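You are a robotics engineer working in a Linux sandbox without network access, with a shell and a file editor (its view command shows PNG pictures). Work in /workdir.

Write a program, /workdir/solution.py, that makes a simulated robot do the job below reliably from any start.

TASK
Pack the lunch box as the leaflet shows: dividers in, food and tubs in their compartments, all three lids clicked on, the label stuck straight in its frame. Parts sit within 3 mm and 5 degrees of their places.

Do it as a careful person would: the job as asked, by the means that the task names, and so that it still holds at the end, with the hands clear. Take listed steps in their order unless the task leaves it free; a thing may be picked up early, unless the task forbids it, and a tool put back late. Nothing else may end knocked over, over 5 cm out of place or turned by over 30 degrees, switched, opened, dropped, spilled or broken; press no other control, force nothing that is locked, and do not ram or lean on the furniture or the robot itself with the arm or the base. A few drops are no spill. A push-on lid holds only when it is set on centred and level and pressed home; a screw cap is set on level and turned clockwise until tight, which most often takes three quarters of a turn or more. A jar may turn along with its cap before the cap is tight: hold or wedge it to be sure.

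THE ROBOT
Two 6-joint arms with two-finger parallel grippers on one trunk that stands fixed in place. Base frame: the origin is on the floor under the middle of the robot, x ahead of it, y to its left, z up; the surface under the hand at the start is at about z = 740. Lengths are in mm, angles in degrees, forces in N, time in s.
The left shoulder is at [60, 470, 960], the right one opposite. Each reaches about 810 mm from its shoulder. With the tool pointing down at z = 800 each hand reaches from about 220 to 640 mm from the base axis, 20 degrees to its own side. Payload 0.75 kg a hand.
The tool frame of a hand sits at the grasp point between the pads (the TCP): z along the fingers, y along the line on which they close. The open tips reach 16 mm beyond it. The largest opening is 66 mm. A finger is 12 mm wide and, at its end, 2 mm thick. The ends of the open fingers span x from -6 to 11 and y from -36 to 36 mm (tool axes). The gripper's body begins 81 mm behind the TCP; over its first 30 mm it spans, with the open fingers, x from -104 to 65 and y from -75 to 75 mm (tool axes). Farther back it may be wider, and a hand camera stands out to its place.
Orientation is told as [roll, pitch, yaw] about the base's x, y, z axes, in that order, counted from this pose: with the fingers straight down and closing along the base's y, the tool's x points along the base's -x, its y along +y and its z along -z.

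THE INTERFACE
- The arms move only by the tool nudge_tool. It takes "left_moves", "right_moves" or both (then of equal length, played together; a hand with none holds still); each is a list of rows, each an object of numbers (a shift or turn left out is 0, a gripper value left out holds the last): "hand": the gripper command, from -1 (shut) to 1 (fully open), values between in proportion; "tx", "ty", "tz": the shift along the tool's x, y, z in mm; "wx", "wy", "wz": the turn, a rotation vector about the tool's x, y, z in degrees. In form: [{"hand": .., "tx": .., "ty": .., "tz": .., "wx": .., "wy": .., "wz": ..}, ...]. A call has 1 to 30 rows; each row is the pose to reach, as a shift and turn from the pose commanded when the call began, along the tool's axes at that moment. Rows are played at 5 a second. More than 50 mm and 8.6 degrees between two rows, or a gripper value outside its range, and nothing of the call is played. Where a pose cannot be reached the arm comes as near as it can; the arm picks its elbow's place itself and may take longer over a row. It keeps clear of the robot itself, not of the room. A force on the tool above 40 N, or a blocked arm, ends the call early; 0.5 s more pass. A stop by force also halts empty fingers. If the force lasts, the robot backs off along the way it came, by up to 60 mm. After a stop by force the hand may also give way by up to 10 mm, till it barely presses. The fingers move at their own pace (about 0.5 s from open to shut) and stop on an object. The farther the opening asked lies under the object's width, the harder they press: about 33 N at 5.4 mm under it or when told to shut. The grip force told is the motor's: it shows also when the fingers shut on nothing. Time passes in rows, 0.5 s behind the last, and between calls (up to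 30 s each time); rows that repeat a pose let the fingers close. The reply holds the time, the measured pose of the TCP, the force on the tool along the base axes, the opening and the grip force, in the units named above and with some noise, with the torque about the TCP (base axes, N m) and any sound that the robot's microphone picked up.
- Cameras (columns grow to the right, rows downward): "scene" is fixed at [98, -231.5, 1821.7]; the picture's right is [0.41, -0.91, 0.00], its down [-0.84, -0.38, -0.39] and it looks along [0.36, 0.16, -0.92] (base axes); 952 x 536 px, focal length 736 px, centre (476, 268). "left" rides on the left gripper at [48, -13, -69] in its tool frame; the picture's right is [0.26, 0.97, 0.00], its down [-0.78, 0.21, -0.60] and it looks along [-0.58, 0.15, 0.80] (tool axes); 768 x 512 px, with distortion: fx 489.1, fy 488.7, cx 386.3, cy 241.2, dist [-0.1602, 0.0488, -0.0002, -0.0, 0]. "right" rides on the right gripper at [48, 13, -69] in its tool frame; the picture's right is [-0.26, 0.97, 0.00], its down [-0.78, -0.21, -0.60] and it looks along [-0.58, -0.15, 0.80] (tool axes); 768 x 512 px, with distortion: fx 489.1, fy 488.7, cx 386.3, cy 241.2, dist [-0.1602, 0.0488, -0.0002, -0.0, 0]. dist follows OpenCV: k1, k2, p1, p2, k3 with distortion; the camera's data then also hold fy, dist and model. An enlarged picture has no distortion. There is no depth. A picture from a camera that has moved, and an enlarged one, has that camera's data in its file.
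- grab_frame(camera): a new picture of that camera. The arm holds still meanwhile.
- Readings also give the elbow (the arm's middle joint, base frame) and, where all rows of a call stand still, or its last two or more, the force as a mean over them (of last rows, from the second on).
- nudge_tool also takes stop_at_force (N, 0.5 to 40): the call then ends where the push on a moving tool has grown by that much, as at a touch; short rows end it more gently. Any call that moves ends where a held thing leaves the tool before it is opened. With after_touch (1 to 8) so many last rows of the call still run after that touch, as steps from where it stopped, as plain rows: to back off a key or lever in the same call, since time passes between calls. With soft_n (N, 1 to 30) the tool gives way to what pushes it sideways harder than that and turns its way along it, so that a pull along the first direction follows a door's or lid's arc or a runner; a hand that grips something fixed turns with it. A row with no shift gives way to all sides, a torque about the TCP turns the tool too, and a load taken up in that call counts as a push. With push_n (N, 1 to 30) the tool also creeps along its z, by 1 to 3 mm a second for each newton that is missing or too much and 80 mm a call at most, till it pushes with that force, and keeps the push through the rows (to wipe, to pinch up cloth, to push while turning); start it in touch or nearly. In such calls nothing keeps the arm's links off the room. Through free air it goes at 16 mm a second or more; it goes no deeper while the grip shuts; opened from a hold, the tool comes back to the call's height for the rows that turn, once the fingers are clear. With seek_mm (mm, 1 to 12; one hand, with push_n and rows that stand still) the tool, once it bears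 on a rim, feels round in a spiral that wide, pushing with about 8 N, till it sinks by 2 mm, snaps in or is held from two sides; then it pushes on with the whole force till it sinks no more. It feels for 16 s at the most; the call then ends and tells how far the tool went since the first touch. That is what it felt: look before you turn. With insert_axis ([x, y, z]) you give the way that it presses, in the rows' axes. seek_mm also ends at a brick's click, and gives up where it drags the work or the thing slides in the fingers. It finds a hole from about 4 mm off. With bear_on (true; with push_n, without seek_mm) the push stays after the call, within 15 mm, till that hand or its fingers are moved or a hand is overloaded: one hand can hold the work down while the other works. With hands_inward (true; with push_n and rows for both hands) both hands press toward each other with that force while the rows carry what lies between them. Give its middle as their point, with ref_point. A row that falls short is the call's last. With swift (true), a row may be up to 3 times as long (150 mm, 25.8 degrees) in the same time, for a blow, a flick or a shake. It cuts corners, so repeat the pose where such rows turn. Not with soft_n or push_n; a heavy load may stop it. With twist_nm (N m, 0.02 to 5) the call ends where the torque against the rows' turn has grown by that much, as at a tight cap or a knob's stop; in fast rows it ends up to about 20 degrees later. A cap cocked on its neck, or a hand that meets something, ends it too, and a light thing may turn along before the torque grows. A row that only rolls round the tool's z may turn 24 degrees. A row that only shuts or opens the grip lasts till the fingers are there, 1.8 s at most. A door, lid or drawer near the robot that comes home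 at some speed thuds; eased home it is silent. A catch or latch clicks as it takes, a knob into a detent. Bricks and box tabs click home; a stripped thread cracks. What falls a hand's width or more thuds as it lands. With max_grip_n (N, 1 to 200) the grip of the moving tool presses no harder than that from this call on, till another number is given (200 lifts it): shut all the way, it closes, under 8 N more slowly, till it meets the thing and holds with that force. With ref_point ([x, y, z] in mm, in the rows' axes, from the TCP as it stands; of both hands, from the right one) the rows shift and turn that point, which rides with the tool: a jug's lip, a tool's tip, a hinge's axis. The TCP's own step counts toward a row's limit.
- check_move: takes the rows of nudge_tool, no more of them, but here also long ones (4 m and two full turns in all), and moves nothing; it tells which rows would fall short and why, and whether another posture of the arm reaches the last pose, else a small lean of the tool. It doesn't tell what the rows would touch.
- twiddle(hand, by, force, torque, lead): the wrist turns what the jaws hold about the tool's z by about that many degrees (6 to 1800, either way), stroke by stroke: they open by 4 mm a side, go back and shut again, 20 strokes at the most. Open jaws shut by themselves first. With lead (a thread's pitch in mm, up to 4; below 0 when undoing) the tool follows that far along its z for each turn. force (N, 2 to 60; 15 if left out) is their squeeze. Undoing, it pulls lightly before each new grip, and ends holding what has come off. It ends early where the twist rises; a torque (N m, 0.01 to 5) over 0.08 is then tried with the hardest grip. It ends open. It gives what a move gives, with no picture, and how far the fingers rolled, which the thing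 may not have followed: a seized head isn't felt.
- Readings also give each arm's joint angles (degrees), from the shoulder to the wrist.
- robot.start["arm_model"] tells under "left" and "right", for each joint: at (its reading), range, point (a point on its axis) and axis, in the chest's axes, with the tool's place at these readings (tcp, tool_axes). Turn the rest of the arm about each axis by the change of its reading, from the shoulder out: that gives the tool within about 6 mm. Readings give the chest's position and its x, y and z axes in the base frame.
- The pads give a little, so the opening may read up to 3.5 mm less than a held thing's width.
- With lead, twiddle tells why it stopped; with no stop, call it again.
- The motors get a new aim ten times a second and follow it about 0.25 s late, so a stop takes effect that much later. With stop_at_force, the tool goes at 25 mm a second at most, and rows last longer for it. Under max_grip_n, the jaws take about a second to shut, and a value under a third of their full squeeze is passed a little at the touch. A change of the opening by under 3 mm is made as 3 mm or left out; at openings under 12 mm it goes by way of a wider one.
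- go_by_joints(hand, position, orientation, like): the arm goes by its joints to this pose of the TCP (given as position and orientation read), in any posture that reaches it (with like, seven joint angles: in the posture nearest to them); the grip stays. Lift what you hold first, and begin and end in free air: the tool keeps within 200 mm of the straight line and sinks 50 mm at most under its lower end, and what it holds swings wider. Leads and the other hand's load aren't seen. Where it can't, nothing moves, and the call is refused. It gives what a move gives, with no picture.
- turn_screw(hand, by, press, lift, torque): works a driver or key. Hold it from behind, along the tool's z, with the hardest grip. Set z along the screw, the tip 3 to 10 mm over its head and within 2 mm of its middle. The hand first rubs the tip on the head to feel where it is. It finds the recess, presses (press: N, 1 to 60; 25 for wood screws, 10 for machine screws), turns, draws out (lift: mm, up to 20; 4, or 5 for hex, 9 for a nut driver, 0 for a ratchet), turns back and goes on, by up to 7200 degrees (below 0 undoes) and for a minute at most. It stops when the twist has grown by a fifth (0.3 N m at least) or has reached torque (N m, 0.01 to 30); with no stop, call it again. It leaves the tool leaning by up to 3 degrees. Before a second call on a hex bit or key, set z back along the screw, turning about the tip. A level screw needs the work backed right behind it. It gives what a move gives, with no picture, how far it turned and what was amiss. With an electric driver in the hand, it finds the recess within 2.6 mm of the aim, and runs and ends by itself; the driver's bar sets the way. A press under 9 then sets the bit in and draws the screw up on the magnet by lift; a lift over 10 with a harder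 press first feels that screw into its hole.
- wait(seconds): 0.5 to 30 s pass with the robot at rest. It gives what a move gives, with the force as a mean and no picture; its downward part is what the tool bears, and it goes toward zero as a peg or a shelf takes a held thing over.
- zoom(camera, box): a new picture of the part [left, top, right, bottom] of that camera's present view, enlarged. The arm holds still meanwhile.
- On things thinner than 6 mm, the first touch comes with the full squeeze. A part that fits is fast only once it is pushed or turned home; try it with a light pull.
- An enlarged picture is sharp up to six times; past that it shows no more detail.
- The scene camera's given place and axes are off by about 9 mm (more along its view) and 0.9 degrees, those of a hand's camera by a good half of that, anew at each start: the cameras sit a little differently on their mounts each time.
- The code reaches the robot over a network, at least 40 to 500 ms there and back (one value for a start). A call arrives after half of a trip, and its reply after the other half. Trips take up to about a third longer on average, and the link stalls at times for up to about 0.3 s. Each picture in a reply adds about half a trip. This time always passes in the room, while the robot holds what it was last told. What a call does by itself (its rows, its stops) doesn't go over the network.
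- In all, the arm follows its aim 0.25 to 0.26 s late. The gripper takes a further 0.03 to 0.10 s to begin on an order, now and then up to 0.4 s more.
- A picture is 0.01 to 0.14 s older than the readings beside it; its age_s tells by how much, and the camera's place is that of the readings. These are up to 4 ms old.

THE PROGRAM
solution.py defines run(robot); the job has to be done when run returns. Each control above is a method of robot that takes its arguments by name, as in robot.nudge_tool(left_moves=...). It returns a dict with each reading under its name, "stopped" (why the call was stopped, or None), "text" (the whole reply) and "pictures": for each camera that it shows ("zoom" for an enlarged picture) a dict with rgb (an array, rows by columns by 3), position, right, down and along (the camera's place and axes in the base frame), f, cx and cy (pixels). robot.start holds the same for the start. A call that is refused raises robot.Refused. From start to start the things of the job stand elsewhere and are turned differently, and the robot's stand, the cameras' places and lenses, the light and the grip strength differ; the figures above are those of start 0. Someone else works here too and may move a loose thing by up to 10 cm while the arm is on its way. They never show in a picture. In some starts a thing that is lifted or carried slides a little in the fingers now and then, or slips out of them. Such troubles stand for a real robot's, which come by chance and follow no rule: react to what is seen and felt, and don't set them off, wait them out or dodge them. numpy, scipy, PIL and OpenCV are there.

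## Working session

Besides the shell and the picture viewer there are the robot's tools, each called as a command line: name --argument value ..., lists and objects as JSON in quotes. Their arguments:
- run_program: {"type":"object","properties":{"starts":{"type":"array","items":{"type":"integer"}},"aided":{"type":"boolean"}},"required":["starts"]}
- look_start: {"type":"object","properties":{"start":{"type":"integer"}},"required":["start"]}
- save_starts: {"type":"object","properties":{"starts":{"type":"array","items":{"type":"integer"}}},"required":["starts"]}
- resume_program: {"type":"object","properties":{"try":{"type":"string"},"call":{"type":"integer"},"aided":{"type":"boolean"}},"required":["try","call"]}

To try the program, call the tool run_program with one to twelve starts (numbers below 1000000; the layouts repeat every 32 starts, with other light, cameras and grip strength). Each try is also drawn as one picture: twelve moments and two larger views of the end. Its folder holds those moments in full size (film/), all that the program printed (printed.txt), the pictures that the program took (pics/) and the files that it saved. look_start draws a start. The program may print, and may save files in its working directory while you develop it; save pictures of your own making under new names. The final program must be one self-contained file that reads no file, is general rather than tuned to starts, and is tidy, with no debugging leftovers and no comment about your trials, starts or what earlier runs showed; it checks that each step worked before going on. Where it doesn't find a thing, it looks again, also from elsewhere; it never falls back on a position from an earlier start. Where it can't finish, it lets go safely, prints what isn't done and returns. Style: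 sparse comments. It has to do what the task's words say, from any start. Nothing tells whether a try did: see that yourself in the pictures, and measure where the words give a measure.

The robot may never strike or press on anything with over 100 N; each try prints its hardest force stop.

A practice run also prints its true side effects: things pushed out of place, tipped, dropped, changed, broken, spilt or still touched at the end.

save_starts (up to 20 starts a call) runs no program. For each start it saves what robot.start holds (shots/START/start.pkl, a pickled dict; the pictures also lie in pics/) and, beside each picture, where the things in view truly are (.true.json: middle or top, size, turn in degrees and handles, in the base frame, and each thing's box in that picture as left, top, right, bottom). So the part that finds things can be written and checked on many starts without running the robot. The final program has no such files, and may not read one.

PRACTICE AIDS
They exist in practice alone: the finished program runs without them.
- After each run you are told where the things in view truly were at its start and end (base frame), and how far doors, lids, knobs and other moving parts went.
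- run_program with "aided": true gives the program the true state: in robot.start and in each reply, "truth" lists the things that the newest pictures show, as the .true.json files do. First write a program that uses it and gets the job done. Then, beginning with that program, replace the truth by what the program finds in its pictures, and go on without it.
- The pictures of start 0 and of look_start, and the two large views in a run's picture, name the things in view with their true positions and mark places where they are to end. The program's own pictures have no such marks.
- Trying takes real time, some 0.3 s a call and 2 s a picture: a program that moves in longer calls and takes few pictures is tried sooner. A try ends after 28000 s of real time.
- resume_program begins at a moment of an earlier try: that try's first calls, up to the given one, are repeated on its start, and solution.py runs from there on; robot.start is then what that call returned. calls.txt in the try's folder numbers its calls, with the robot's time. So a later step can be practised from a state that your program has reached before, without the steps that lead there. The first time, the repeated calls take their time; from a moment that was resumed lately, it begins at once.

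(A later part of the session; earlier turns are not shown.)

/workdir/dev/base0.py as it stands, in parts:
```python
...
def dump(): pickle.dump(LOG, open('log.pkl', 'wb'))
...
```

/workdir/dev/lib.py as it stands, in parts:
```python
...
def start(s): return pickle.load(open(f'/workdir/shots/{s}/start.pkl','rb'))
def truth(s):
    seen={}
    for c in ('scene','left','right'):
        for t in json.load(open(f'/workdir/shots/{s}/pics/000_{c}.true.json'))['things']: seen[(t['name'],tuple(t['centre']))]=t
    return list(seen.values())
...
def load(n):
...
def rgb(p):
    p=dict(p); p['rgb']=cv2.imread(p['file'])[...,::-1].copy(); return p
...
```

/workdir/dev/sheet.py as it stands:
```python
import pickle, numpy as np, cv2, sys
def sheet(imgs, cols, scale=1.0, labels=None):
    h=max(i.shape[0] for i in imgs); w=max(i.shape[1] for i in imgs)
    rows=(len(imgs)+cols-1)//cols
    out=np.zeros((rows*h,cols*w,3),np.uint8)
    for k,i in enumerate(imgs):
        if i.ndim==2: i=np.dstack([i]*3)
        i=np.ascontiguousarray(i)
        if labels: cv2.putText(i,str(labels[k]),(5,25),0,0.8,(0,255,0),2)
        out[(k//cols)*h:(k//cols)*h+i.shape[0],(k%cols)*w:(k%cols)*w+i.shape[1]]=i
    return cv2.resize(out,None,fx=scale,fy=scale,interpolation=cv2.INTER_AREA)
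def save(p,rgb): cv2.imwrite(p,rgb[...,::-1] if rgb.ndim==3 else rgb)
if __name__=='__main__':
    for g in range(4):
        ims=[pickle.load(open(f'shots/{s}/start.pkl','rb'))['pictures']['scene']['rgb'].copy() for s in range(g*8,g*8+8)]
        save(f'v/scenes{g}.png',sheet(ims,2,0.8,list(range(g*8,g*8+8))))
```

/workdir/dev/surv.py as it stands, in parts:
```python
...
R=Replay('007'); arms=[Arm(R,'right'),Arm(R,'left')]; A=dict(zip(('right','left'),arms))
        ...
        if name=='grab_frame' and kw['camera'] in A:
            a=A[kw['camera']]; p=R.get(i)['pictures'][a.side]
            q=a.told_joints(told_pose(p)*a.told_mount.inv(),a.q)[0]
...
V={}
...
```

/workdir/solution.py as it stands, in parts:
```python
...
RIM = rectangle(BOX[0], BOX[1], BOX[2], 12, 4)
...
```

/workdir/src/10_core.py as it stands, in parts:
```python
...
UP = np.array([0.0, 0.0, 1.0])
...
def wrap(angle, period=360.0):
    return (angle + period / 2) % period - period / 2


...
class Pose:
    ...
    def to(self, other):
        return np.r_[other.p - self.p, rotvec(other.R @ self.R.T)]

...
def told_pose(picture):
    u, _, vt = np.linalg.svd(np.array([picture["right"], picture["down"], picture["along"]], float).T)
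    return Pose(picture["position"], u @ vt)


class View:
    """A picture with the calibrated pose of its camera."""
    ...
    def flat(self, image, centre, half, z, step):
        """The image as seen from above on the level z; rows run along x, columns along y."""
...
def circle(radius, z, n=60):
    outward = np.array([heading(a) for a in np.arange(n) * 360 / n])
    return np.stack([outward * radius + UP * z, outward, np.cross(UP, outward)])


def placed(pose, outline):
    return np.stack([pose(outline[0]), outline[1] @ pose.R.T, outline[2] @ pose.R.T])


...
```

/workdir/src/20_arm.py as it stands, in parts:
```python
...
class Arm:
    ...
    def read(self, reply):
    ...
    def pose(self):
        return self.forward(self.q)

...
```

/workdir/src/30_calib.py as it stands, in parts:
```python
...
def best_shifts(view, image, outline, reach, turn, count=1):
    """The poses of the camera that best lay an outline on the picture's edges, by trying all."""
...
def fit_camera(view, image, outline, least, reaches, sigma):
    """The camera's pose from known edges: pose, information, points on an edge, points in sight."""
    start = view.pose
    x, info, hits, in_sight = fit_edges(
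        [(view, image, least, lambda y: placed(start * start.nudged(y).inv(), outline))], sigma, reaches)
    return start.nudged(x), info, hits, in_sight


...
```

View /workdir/v/a.png

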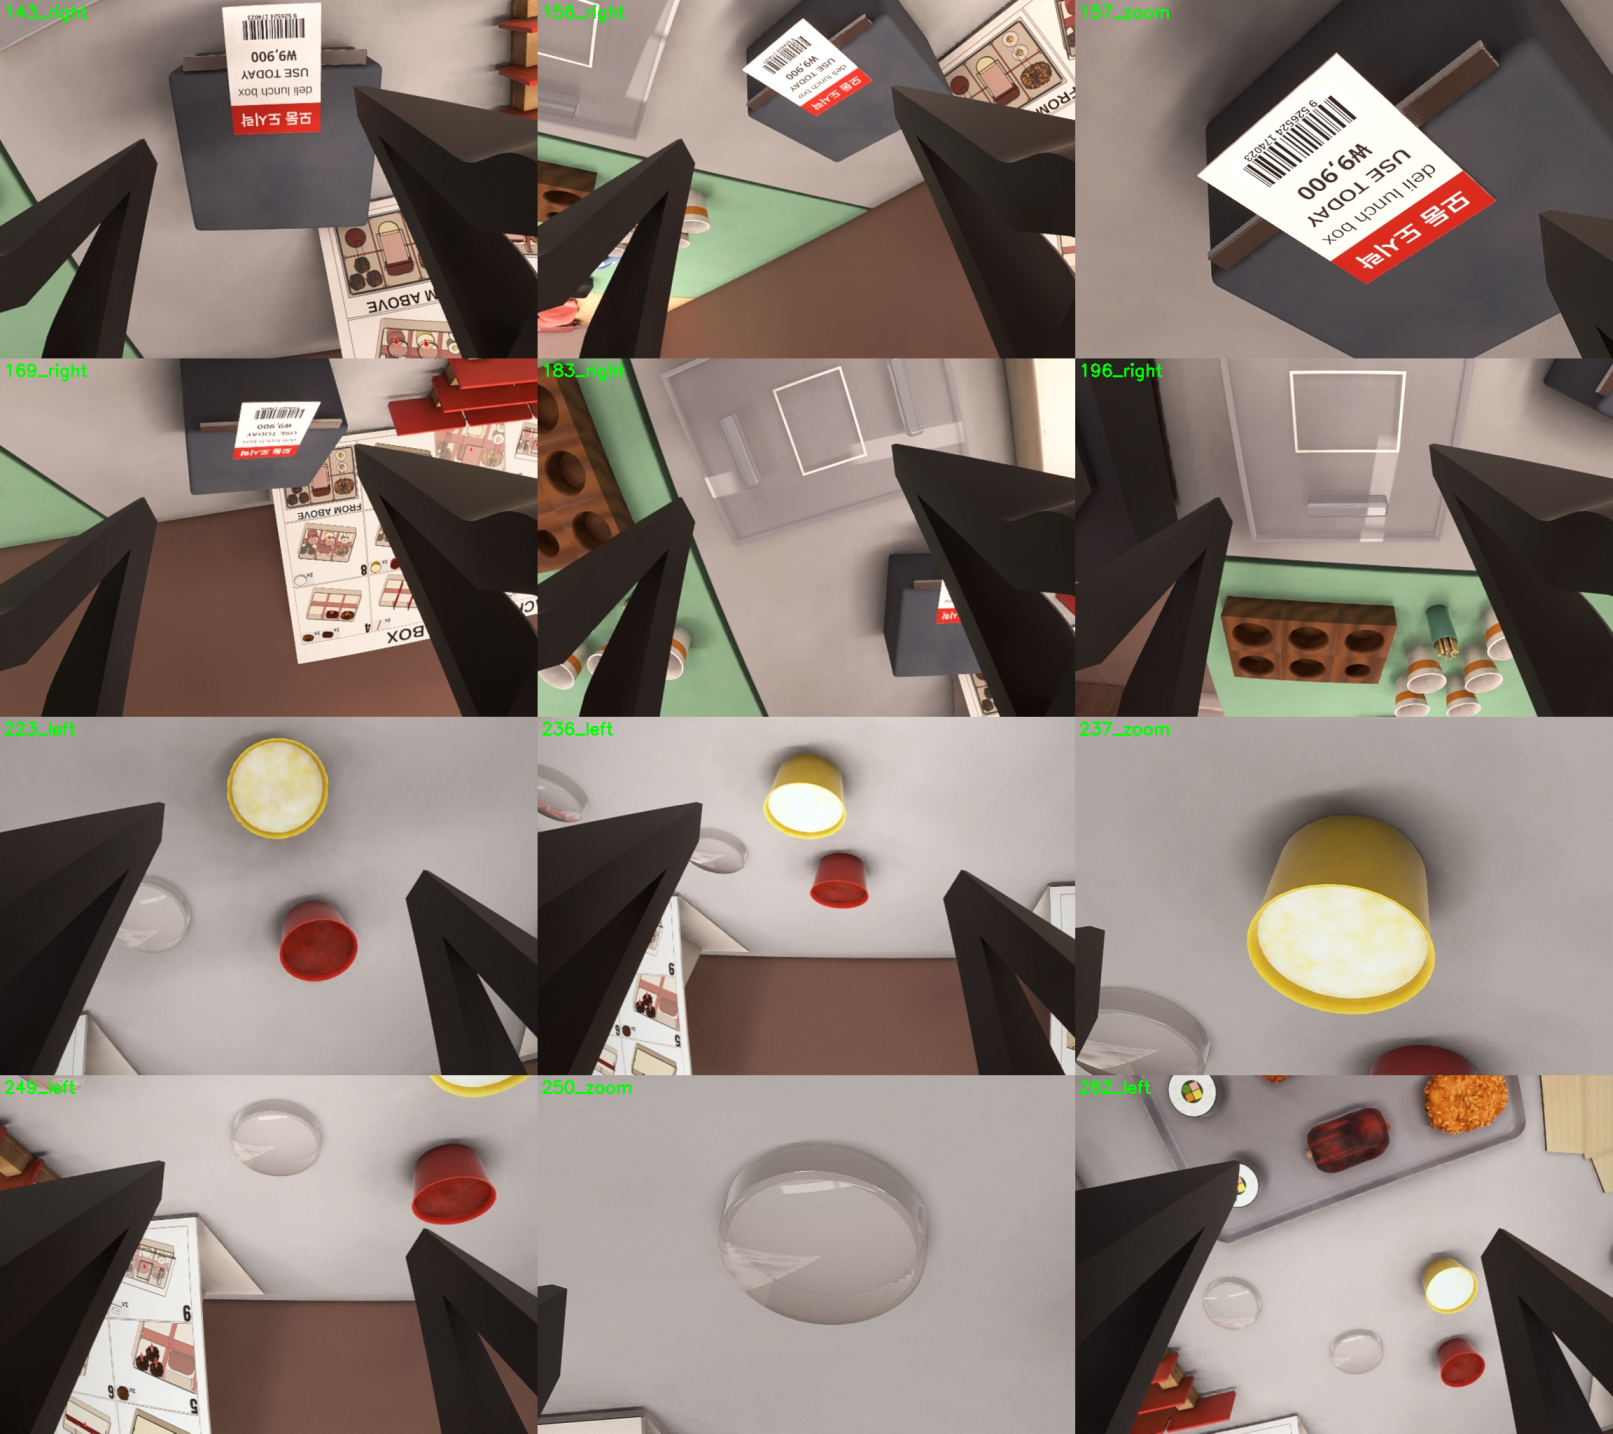

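```bash
cd /workdir; cat > /tmp/a.py <<'E'
exec(open('/workdir/dev/lib.py').read())
for s in range(32):
    T=truth(s); g=lambda n:[t for t in T if n in t['name']]
    b=g('lunch box')[0] if 'label' not in g('lunch box')[0]['name'] else g('lunch box')[1]
    f=lambda n:' '.join('%d,%d/%d'%(t['centre'][0],t['centre'][1],t['yaw']) for t in g(n))
    print(s,'box %d,%d/%d'%(b['centre'][0],b['centre'][1],b['yaw']),'| L',f('long'),'| lab',f('label'),'| cro',f('croq'),'| rad',f('radish'),'| sau',f('sauce'),'| lids',f('round'), '|', sorted({(tuple(t['size'])) for t in g('croq')+g('rib')+g('bite')}) if s<3 else '')
a=cv2.imread('runs/007_start2/pics/262_left.png'); b=cv2.imread('runs/007_start2/pics/274_left.png')
cv2.imwrite('v/a.png',np.vstack([cv2.resize(a[:256,100:700],None,fx=2,fy=2,interpolation=cv2.INTER_CUBIC),cv2.resize(b[:340,100:700],None,fx=2,fy=2,interpolation=cv2.INTER_CUBIC)]))
E
python3 /tmp/a.py
```

```text
0 box 429,-148/-93 | L 673,-144/-76 | lab 577,-442/-83 | cro 427,293/-94 | rad 718,197/111 | sau 574,187/140 | lids 609,66/114 578,283/-166 | [(32.0, 34.0, 28.0), (63.0, 38.0, 28.0), (67.0, 46.0, 30.0)]
1 box 331,-161/-104 | L 563,-192/-79 | lab 494,-418/-94 | cro 302,250/-90 | rad 399,78/167 | sau 495,86/-13 | lids 534,-22/98 498,228/-130 | [(32.0, 34.0, 28.0), (63.0, 38.0, 28.0), (67.0, 46.0, 30.0)]
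2 box 348,-179/-86 | L 564,-134/-89 | lab 482,-386/-101 | cro 323,278/-85 | rad 486,236/91 | sau 589,236/-17 | lids 452,28/-165 547,131/150 | [(32.0, 34.0, 28.0), (63.0, 38.0, 28.0), (67.0, 46.0, 30.0)]
3 box 380,-140/-99 | L 607,-226/-88 | lab 540,-425/-112 | cro 359,273/-92 | rad 505,194/-68 | sau 561,46/173 | lids 528,312/-113 672,137/-16 | 
4 box 316,-143/-82 | L 538,-154/-100 | lab 455,-418/-97 | cro 317,264/-92 | rad 460,238/-2 | sau 415,39/-176 | lids 500,58/-180 572,284/103 | 
5 box 299,-238/-85 | L 514,-206/-102 | lab 508,-510/-89 | cro 339,209/-84 | rad 622,123/12 | sau 474,216/-62 | lids 488,2/-18 518,116/-173 | 
6 box 335,-204/92 | L 559,-287/-92 | lab 467,-554/-95 | cro 359,223/-90 | rad 652,77/30 | sau 536,20/-64 | lids 494,148/-21 586,206/152 | 
7 box 362,-85/-103 | L 627,-139/-77 | lab 596,-443/-76 | cro 349,328/-90 | rad 543,24/165 | sau 470,97/90 | lids 610,113/3 680,216/85 | 
8 box 366,-174/-8 | L 602,-125/-90 | lab 486,-459/-79 | cro 350,251/-89 | rad 476,39/63 | sau 579,37/1 | lids 733,214/-175 599,274/104 | 
9 box 376,-109/82 | L 612,-193/-82 | lab 554,-478/-62 | cro 389,312/-98 | rad 542,82/137 | sau 555,186/-140 | lids 567,301/-81 658,197/54 | 
10 box 297,-54/-83 | L 521,-130/-97 | lab 473,-381/-68 | cro 313,365/-88 | rad 427,193/32 | sau 471,50/55 | lids 558,363/56 612,258/60 | 
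11 box 419,-227/104 | L 663,-173/-86 | lab 609,-417/-89 | cro 399,226/-89 | rad 560,102/-74 | sau 526,-31/1 | lids 654,102/-85 608,235/-36 | 
12 box 342,-215/-88 | L 560,-216/-87 | lab 450,-484/-121 | cro 323,202/-94 | rad 448,-43/-2 | sau 530,-7/124 | lids 551,159/-109 455,97/156 | 
13 box 301,-120/-101 | L 571,-221/-101 | lab 529,-416/-112 | cro 306,319/-83 | rad 540,58/-78 | sau 656,165/135 | lids 443,373/81 494,222/-2 | 
14 box 418,-158/-4 | L 667,-200/-89 | lab 606,-472/-56 | cro 400,307/-90 | rad 530,116/-122 | sau 526,212/-103 | lids 477,-8/10 696,220/168 | 
15 box 357,-255/-91 | L 606,-163/-91 | lab 531,-526/-59 | cro 356,163/-94 | rad 547,33/60 | sau 580,139/75 | lids 510,233/-168 486,123/178 | 
16 box 359,-168/175 | L 632,-84/-92 | lab 498,-438/-95 | cro 341,278/-87 | rad 356,-21/-17 | sau 460,300/90 | lids 553,88/-64 541,199/-107 | 
17 box 382,-129/-91 | L 598,-148/-81 | lab 506,-368/-100 | cro 340,263/-87 | rad 529,55/-131 | sau 459,216/56 | lids 621,29/-6 694,167/11 | 
18 box 456,-185/-89 | L 674,-223/-94 | lab 601,-449/-91 | cro 403,230/-91 | rad 523,-4/65 | sau 581,90/64 | lids 631,-43/-2 647,285/-33 | 
19 box 345,-5/90 | L 565,4/-90 | lab 467,-235/-75 | cro 315,397/-83 | rad 520,464/89 | sau 440,283/-99 | lids 526,183/85 695,310/130 | 
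20 box 344,-178/-100 | L 591,-179/-82 | lab 505,-399/-82 | cro 355,248/-82 | rad 510,-39/23 | sau 555,74/-92 | lids 660,151/-148 493,201/-170 | 
21 box 371,-240/-174 | L 615,-265/-91 | lab 578,-523/-122 | cro 340,223/-87 | rad 468,-76/165 | sau 525,219/-106 | lids 595,-12/-165 605,97/-150 | 
22 box 383,-81/-92 | L 582,-108/-95 | lab 546,-396/-77 | cro 358,306/-89 | rad 564,52/-92 | sau 548,356/-15 | lids 505,171/72 666,270/-7 | 
23 box 323,-86/-79 | L 556,-166/-87 | lab 475,-410/-94 | cro 291,359/-86 | rad 412,329/105 | sau 569,-2/174 | lids 623,235/-161 434,185/-85 | 
24 box 364,-117/-90 | L 592,-184/-101 | lab 547,-416/-118 | cro 353,308/-84 | rad 479,132/10 | sau 500,217/21 | lids 515,-19/0 568,92/-139 | 
25 box 363,-167/-86 | L 605,-147/-90 | lab 493,-463/-56 | cro 344,322/-86 | rad 512,168/120 | sau 526,297/-53 | lids 527,24/-175 655,223/94 | 
26 box 409,-237/-106 | L 668,-211/-92 | lab 647,-523/-106 | cro 407,163/-93 | rad 529,96/155 | sau 554,-38/152 | lids 638,55/-33 634,159/-80 | 
27 box 380,-212/-90 | L 600,-242/-69 | lab 551,-437/-86 | cro 342,218/-88 | rad 586,188/39 | sau 610,95/122 | lids 488,121/-100 532,-40/-77 | 
28 box 445,-180/-94 | L 658,-179/-79 | lab 592,-438/-124 | cro 420,229/-88 | rad 533,138/92 | sau 540,289/-85 | lids 665,98/118 606,199/85 | 
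29 box 358,-126/-90 | L 599,-224/-85 | lab 561,-462/-66 | cro 353,287/-88 | rad 545,1/113 | sau 708,229/126 | lids 616,262/107 483,132/56 | 
30 box 334,-187/-81 | L 594,-144/-91 | lab 503,-381/-85 | cro 327,267/-89 | rad 447,41/89 | sau 425,175/168 | lids 605,157/7 527,1/-105 | 
31 box 313,-39/-91 | L 588,-81/-88 | lab 447,-345/-73 | cro 295,384/-84 | rad 539,278/-69 | sau 457,340/-73 | lids 545,97/8 430,184/-163 | 
```

View /workdir/v/a.png

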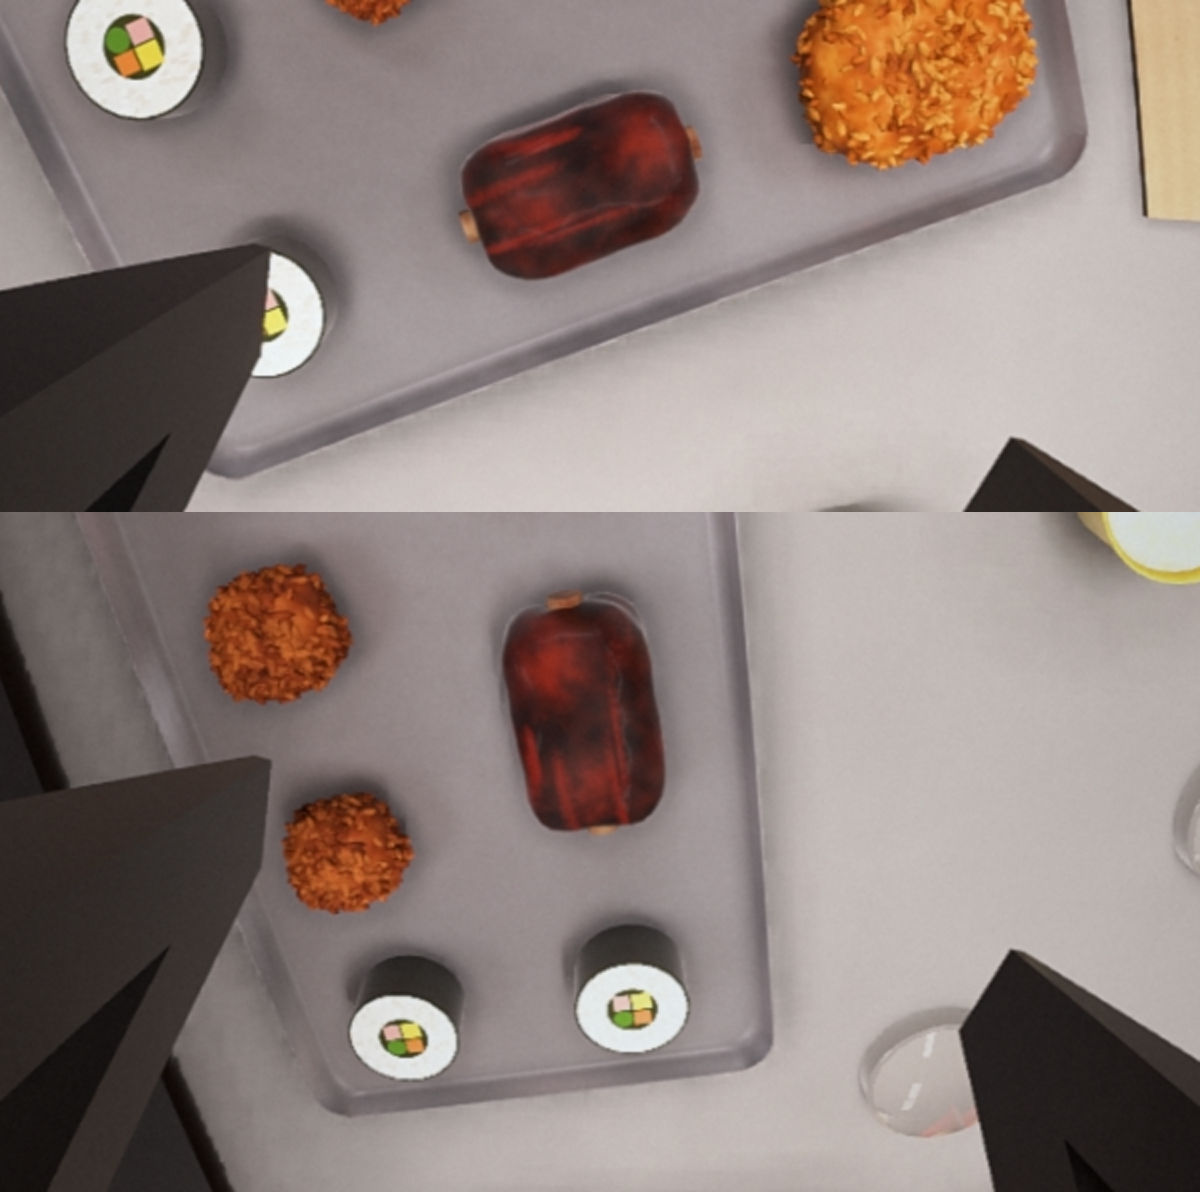

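```bash
cd /workdir; cat > /tmp/a.py <<'E'
exec(open('/workdir/dev/surv.py').read())
print(cal.box.p, cal.box.yaw, list(V))
L=R.L
sc=[rgb(p) for n,k,r in L for c,p in r['pictures'].items() if c in('scene','zoom')]
wide=View(sc[1],told_pose(sc[1])); close=View(sc[2],told_pose(sc[1]))
close.pose=best_shifts(close,close.grey,placed(cal.box,RIM),80,3)[0]
close.pose,_,h,n=fit_camera(close,close.grey,placed(cal.box,RIM),3,(12,6,3,2,2),[9,9,12,1,1,1]); print(h,n,wide.pose.to(close.pose))
wide.pose=close.pose
pickle.dump((wide.pose.p,wide.pose.R),open('dev/scene007.pkl','wb'))
def ticks(top,grid,every=50):
    im=np.clip(top,0,255).astype(np.uint8).copy()
    for i in range(grid.shape[0]):
        if abs(wrap(grid[i,0,0],every))<1e-6: im[i,::3]=(0,255,0); cv2.putText(im,'%d'%grid[i,0,0],(2,i-2),0,0.4,(0,0,255))
    for j in range(grid.shape[1]):
        if abs(wrap(grid[0,j,1],every))<1e-6: im[::3,j]=(0,255,0); cv2.putText(im,'%d'%grid[0,j,1],(j+2,10),0,0.4,(0,0,255))
    return im
ims=[]
for v in (wide,V['trayA'],V['trayB']):
    top,seen,grid=v.flat(v.rgb,(300,180),(125,190),752,0.5); ims.append(ticks(top*seen[...,None],grid))
w=cv2.resize(np.clip(wide.rgb,0,255).astype(np.uint8),None,fx=0.8,fy=0.8)
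save('v/a.png',sheet(ims+[w],2,1.0,['scene','A','B','wide']))
E
python3 /tmp/a.py; cat dev/sheet.py
```

```text
[ 351.36 -177.99  740.  ] -85.92639967681349 ['slotA', 'slotAz', 'slotB', 'slotBz', 'rackA', 'rackAz', 'rackB', 'rackBz', 'labelA', 'labelAz', 'labelB', 'labelBz', 'labelC', 'labelCz', 'bigA', 'bigAz', 'bigB', 'bigBz', 'bigC', 'bigCz', 'radish tubA', 'radish tubAz', 'radish tubB', 'radish tubBz', 'round tub lidB', 'round tub lidBz', 'trayA', 'trayB', 'grip0', 'grip25', 'grip70', 'grip115', 'grip160', 'grip205', 'grip-20', 'grip-65']
190 190 [-1.04 -1.95  9.92  0.61  0.51  0.47]
import pickle, numpy as np, cv2, sys
def sheet(imgs, cols, scale=1.0, labels=None):
    h=max(i.shape[0] for i in imgs); w=max(i.shape[1] for i in imgs)
    rows=(len(imgs)+cols-1)//cols
    out=np.zeros((rows*h,cols*w,3),np.uint8)
    for k,i in enumerate(imgs):
        if i.ndim==2: i=np.dstack([i]*3)
        i=np.ascontiguousarray(i)
        if labels: cv2.putText(i,str(labels[k]),(5,25),0,0.8,(0,255,0),2)
        out[(k//cols)*h:(k//cols)*h+i.shape[0],(k%cols)*w:(k%cols)*w+i.shape[1]]=i
    return cv2.resize(out,None,fx=scale,fy=scale,interpolation=cv2.INTER_AREA)
def save(p,rgb): cv2.imwrite(p,rgb[...,::-1] if rgb.ndim==3 else rgb)
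if __name__=='__main__':
    for g in range(4):
        ims=[pickle.load(open(f'shots/{s}/start.pkl','rb'))['pictures']['scene']['rgb'].copy() for s in range(g*8,g*8+8)]
        save(f'v/scenes{g}.png',sheet(ims,2,0.8,list(range(g*8,g*8+8))))
```

View /workdir/v/a.png

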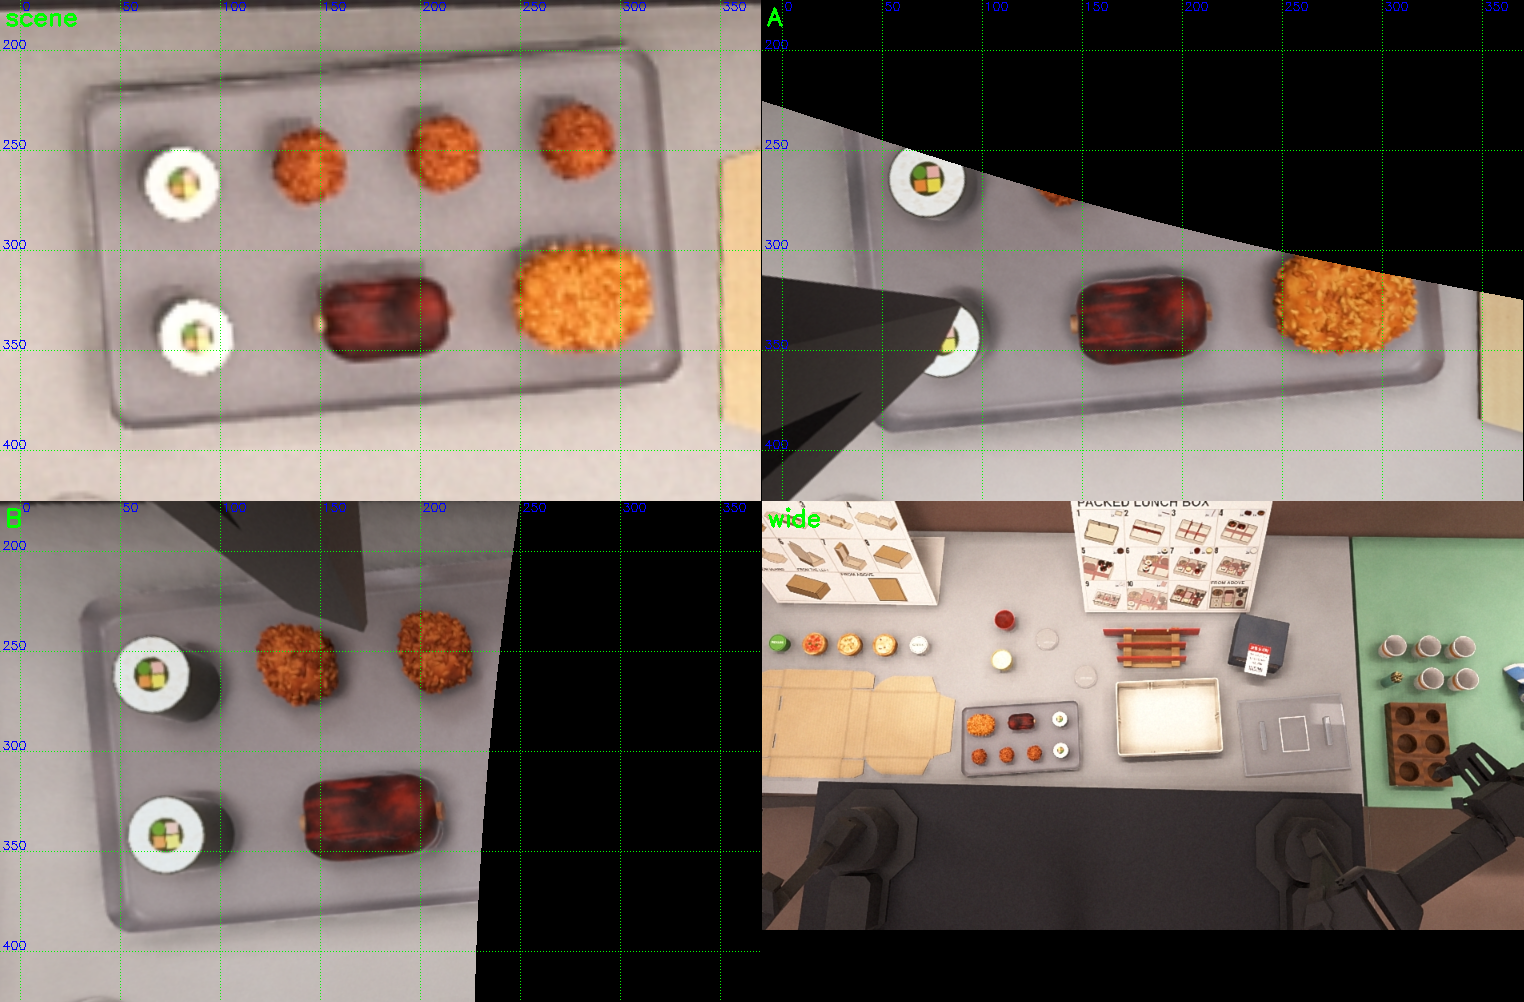

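```bash
cd /workdir; cat > src/40_things.py <<'E'


# ---------------------------------------------------------------- things

FLOOR = 3.0
TRAY = np.array([144.0, 84.5, 12.0])


def block(xs, ys, zs):
    return np.array(list(itertools.product(xs, ys, zs)), float)


def turned(*rings):
    return np.vstack([circle(radius, z, 48)[0] for radius, z in rings])


def lump(a, b, height, power, upright):
    """A superellipsoid."""
    ring = circle(1, 0, 48)[0]
    ring = ring / (np.abs(ring) ** power).sum(1, keepdims=True) ** (1 / power) * [a, b, 0]
    return np.vstack([ring * (1 - abs(t) ** upright) ** (1 / upright) + UP * (1 + t) * height / 2
                      for t in np.sin(np.linspace(-1.45, 1.45, 13))])


class Kind:
    """A convex shape that stands on its origin and is gripped across its y.

    Its colour is red against the table's brightness, green over red and blue over red.
    """

    def __init__(self, name, hull, colour, round=False, squeeze=200.0, hold=None):
        self.name, self.hull, self.round, self.squeeze = name, hull, round, squeeze
        self.colour = colour and np.log(colour)
        self.half, self.height = hull[:, :2].max(0), hull[:, 2].max()
        self.hold = self.height / 2 if hold is None else hold
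        self.corner = 0.0 if len(hull) == 8 else self.half[1] * (1.0 if round else 0.6)


LONG = Kind("long divider", block((-119.5, 119.5), (-1.5, 1.5), (0, 40)), (0.6, 0.39, 0.23))
SHORT = Kind("short divider", block((-85, 85), (-1.5, 1.5), (0, 40)), (0.6, 0.39, 0.23))
CROQUETTE = Kind("croquette", lump(33.5, 24.5, 30, 2.7, 2.7), (1.11, 0.57, 0.19), squeeze=4.5)
RIB = Kind("rib", lump(30, 19.5, 28, 3.5, 3.5), (0.44, 0.53, 0.49), squeeze=4.5)
BITE = Kind("chicken bite", lump(17, 17, 28, 2, 2.7), (0.82, 0.48, 0.21), True, 4.5)
ROLL = Kind("rice roll", turned((18.5, 0), (18.5, 22)), (1.38, 1.0, 1.0), True, 4.5)
RADISH = Kind("radish tub", turned((22, 0), (25, 30)), (1.45, 1.06, 0.94), True, 8.0, 27)
SAUCE = Kind("sauce tub", turned((22, 0), (25, 30)), (0.64, 0.36, 0.28), True, 8.0, 27)
TUB_LID = Kind("tub lid", turned((29, 0), (29, 11)), None, True, 12.0)
E
cat > /tmp/a.py <<'E'
exec(open('/workdir/dev/lib.py').read())
NAMES={'long divider':LONG,'short divider':SHORT,'small croquette':CROQUETTE,'glazed rib':RIB,'chicken bite':BITE,'rice roll slice':ROLL,'radish tub':RADISH,'sauce tub':SAUCE,'round tub lid':TUB_LID}
ims=[]
for s in range(32):
    st=start(s); p=st['pictures']['scene']; v=View(p,told_pose(p)); T=truth(s)
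    if s<32: print(s,v.pose.p.round(),v.pose.R[:,2].round(2),round(p['f']),end=' | ' if s%2==0 else '\n')
    for t in json.load(open(f'/workdir/shots/{s}/pics/000_scene.true.json'))['things']:
        if t['name']=='round tub lid' and 'box' in t:
            b=t['box']; c=(int((b[0]+b[2])/2),int((b[1]+b[3])/2))
            crop=cv2.getRectSubPix(p['rgb'],(64,64),c).astype(np.float32); m=np.median(crop,(0,1))
            ims.append(cv2.resize(np.clip(128+(crop/m-1)*600,0,255).astype(np.uint8),None,fx=2,fy=2,interpolation=cv2.INTER_CUBIC))
save('v/a.png',sheet(ims,10,1.0))
E
python3 /tmp/a.py
```

```text
0 [  98. -232. 1822.] [ 0.36  0.16 -0.92] 736 | 1 [ -39. -341. 2165.] [ 0.3   0.19 -0.93] 736
2 [ 172. -132. 1861.] [ 0.17  0.   -0.98] 578 | 3 [  91. -291. 1813.] [ 0.23  0.23 -0.95] 696
4 [ -55. -367. 2180.] [ 0.26  0.23 -0.94] 736 | 5 [  98. -346. 1809.] [ 0.26  0.25 -0.93] 607
6 [  49. -278. 1814.] [ 0.31  0.16 -0.94] 736 | 7 [ 161.  127. 1840.] [ 0.2  -0.08 -0.98] 472
8 [ 151. -157. 1872.] [ 0.18  0.   -0.98] 648 | 9 [  24. -198. 1794.] [ 0.38  0.16 -0.91] 736
10 [ 150.  217. 1824.] [ 0.15 -0.14 -0.98] 497 | 11 [ 230. -278. 1880.] [ 0.16  0.15 -0.98] 617
12 [ 157. -142. 1842.] [ 0.12 -0.03 -0.99] 506 | 13 [-160. -143. 2126.] [ 0.4   0.05 -0.92] 736
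14 [  42. -156. 2151.] [ 0.31  0.07 -0.95] 736 | 15 [ 192.  -81. 1857.] [ 0.17  0.01 -0.98] 596
16 [-112. -206. 2090.] [ 0.39  0.11 -0.91] 736 | 17 [-120.  -13. 2083.] [ 0.35 -0.06 -0.93] 736
18 [ 180. -271. 1872.] [ 0.23  0.17 -0.96] 718 | 19 [ 159.   35. 1839.] [ 0.15 -0.02 -0.99] 537
20 [  73. -272. 2152.] [ 0.23  0.11 -0.97] 736 | 21 [ -49. -486. 2098.] [ 0.31  0.28 -0.91] 736
22 [ 169.  -48. 1830.] [ 0.18  0.02 -0.98] 645 | 23 [ 184. -133. 1853.] [ 0.07  0.11 -0.99] 627
24 [ -70. -236. 2140.] [ 0.36  0.13 -0.92] 736 | 25 [ 199. -454. 1788.] [ 0.12  0.37 -0.92] 447
26 [  25. -159. 1784.] [ 0.35 -0.05 -0.93] 600 | 27 [  37. -300. 1821.] [ 0.38  0.17 -0.91] 735
28 [ 214. -292. 1816.] [ 0.2   0.23 -0.95] 532 | 29 [ -66. -264. 2126.] [ 0.39  0.17 -0.9 ] 736
30 [ 188. -263. 1850.] [ 0.11  0.17 -0.98] 614 | 31 [  27. -126. 1789.] [ 0.32  0.21 -0.93] 705
```

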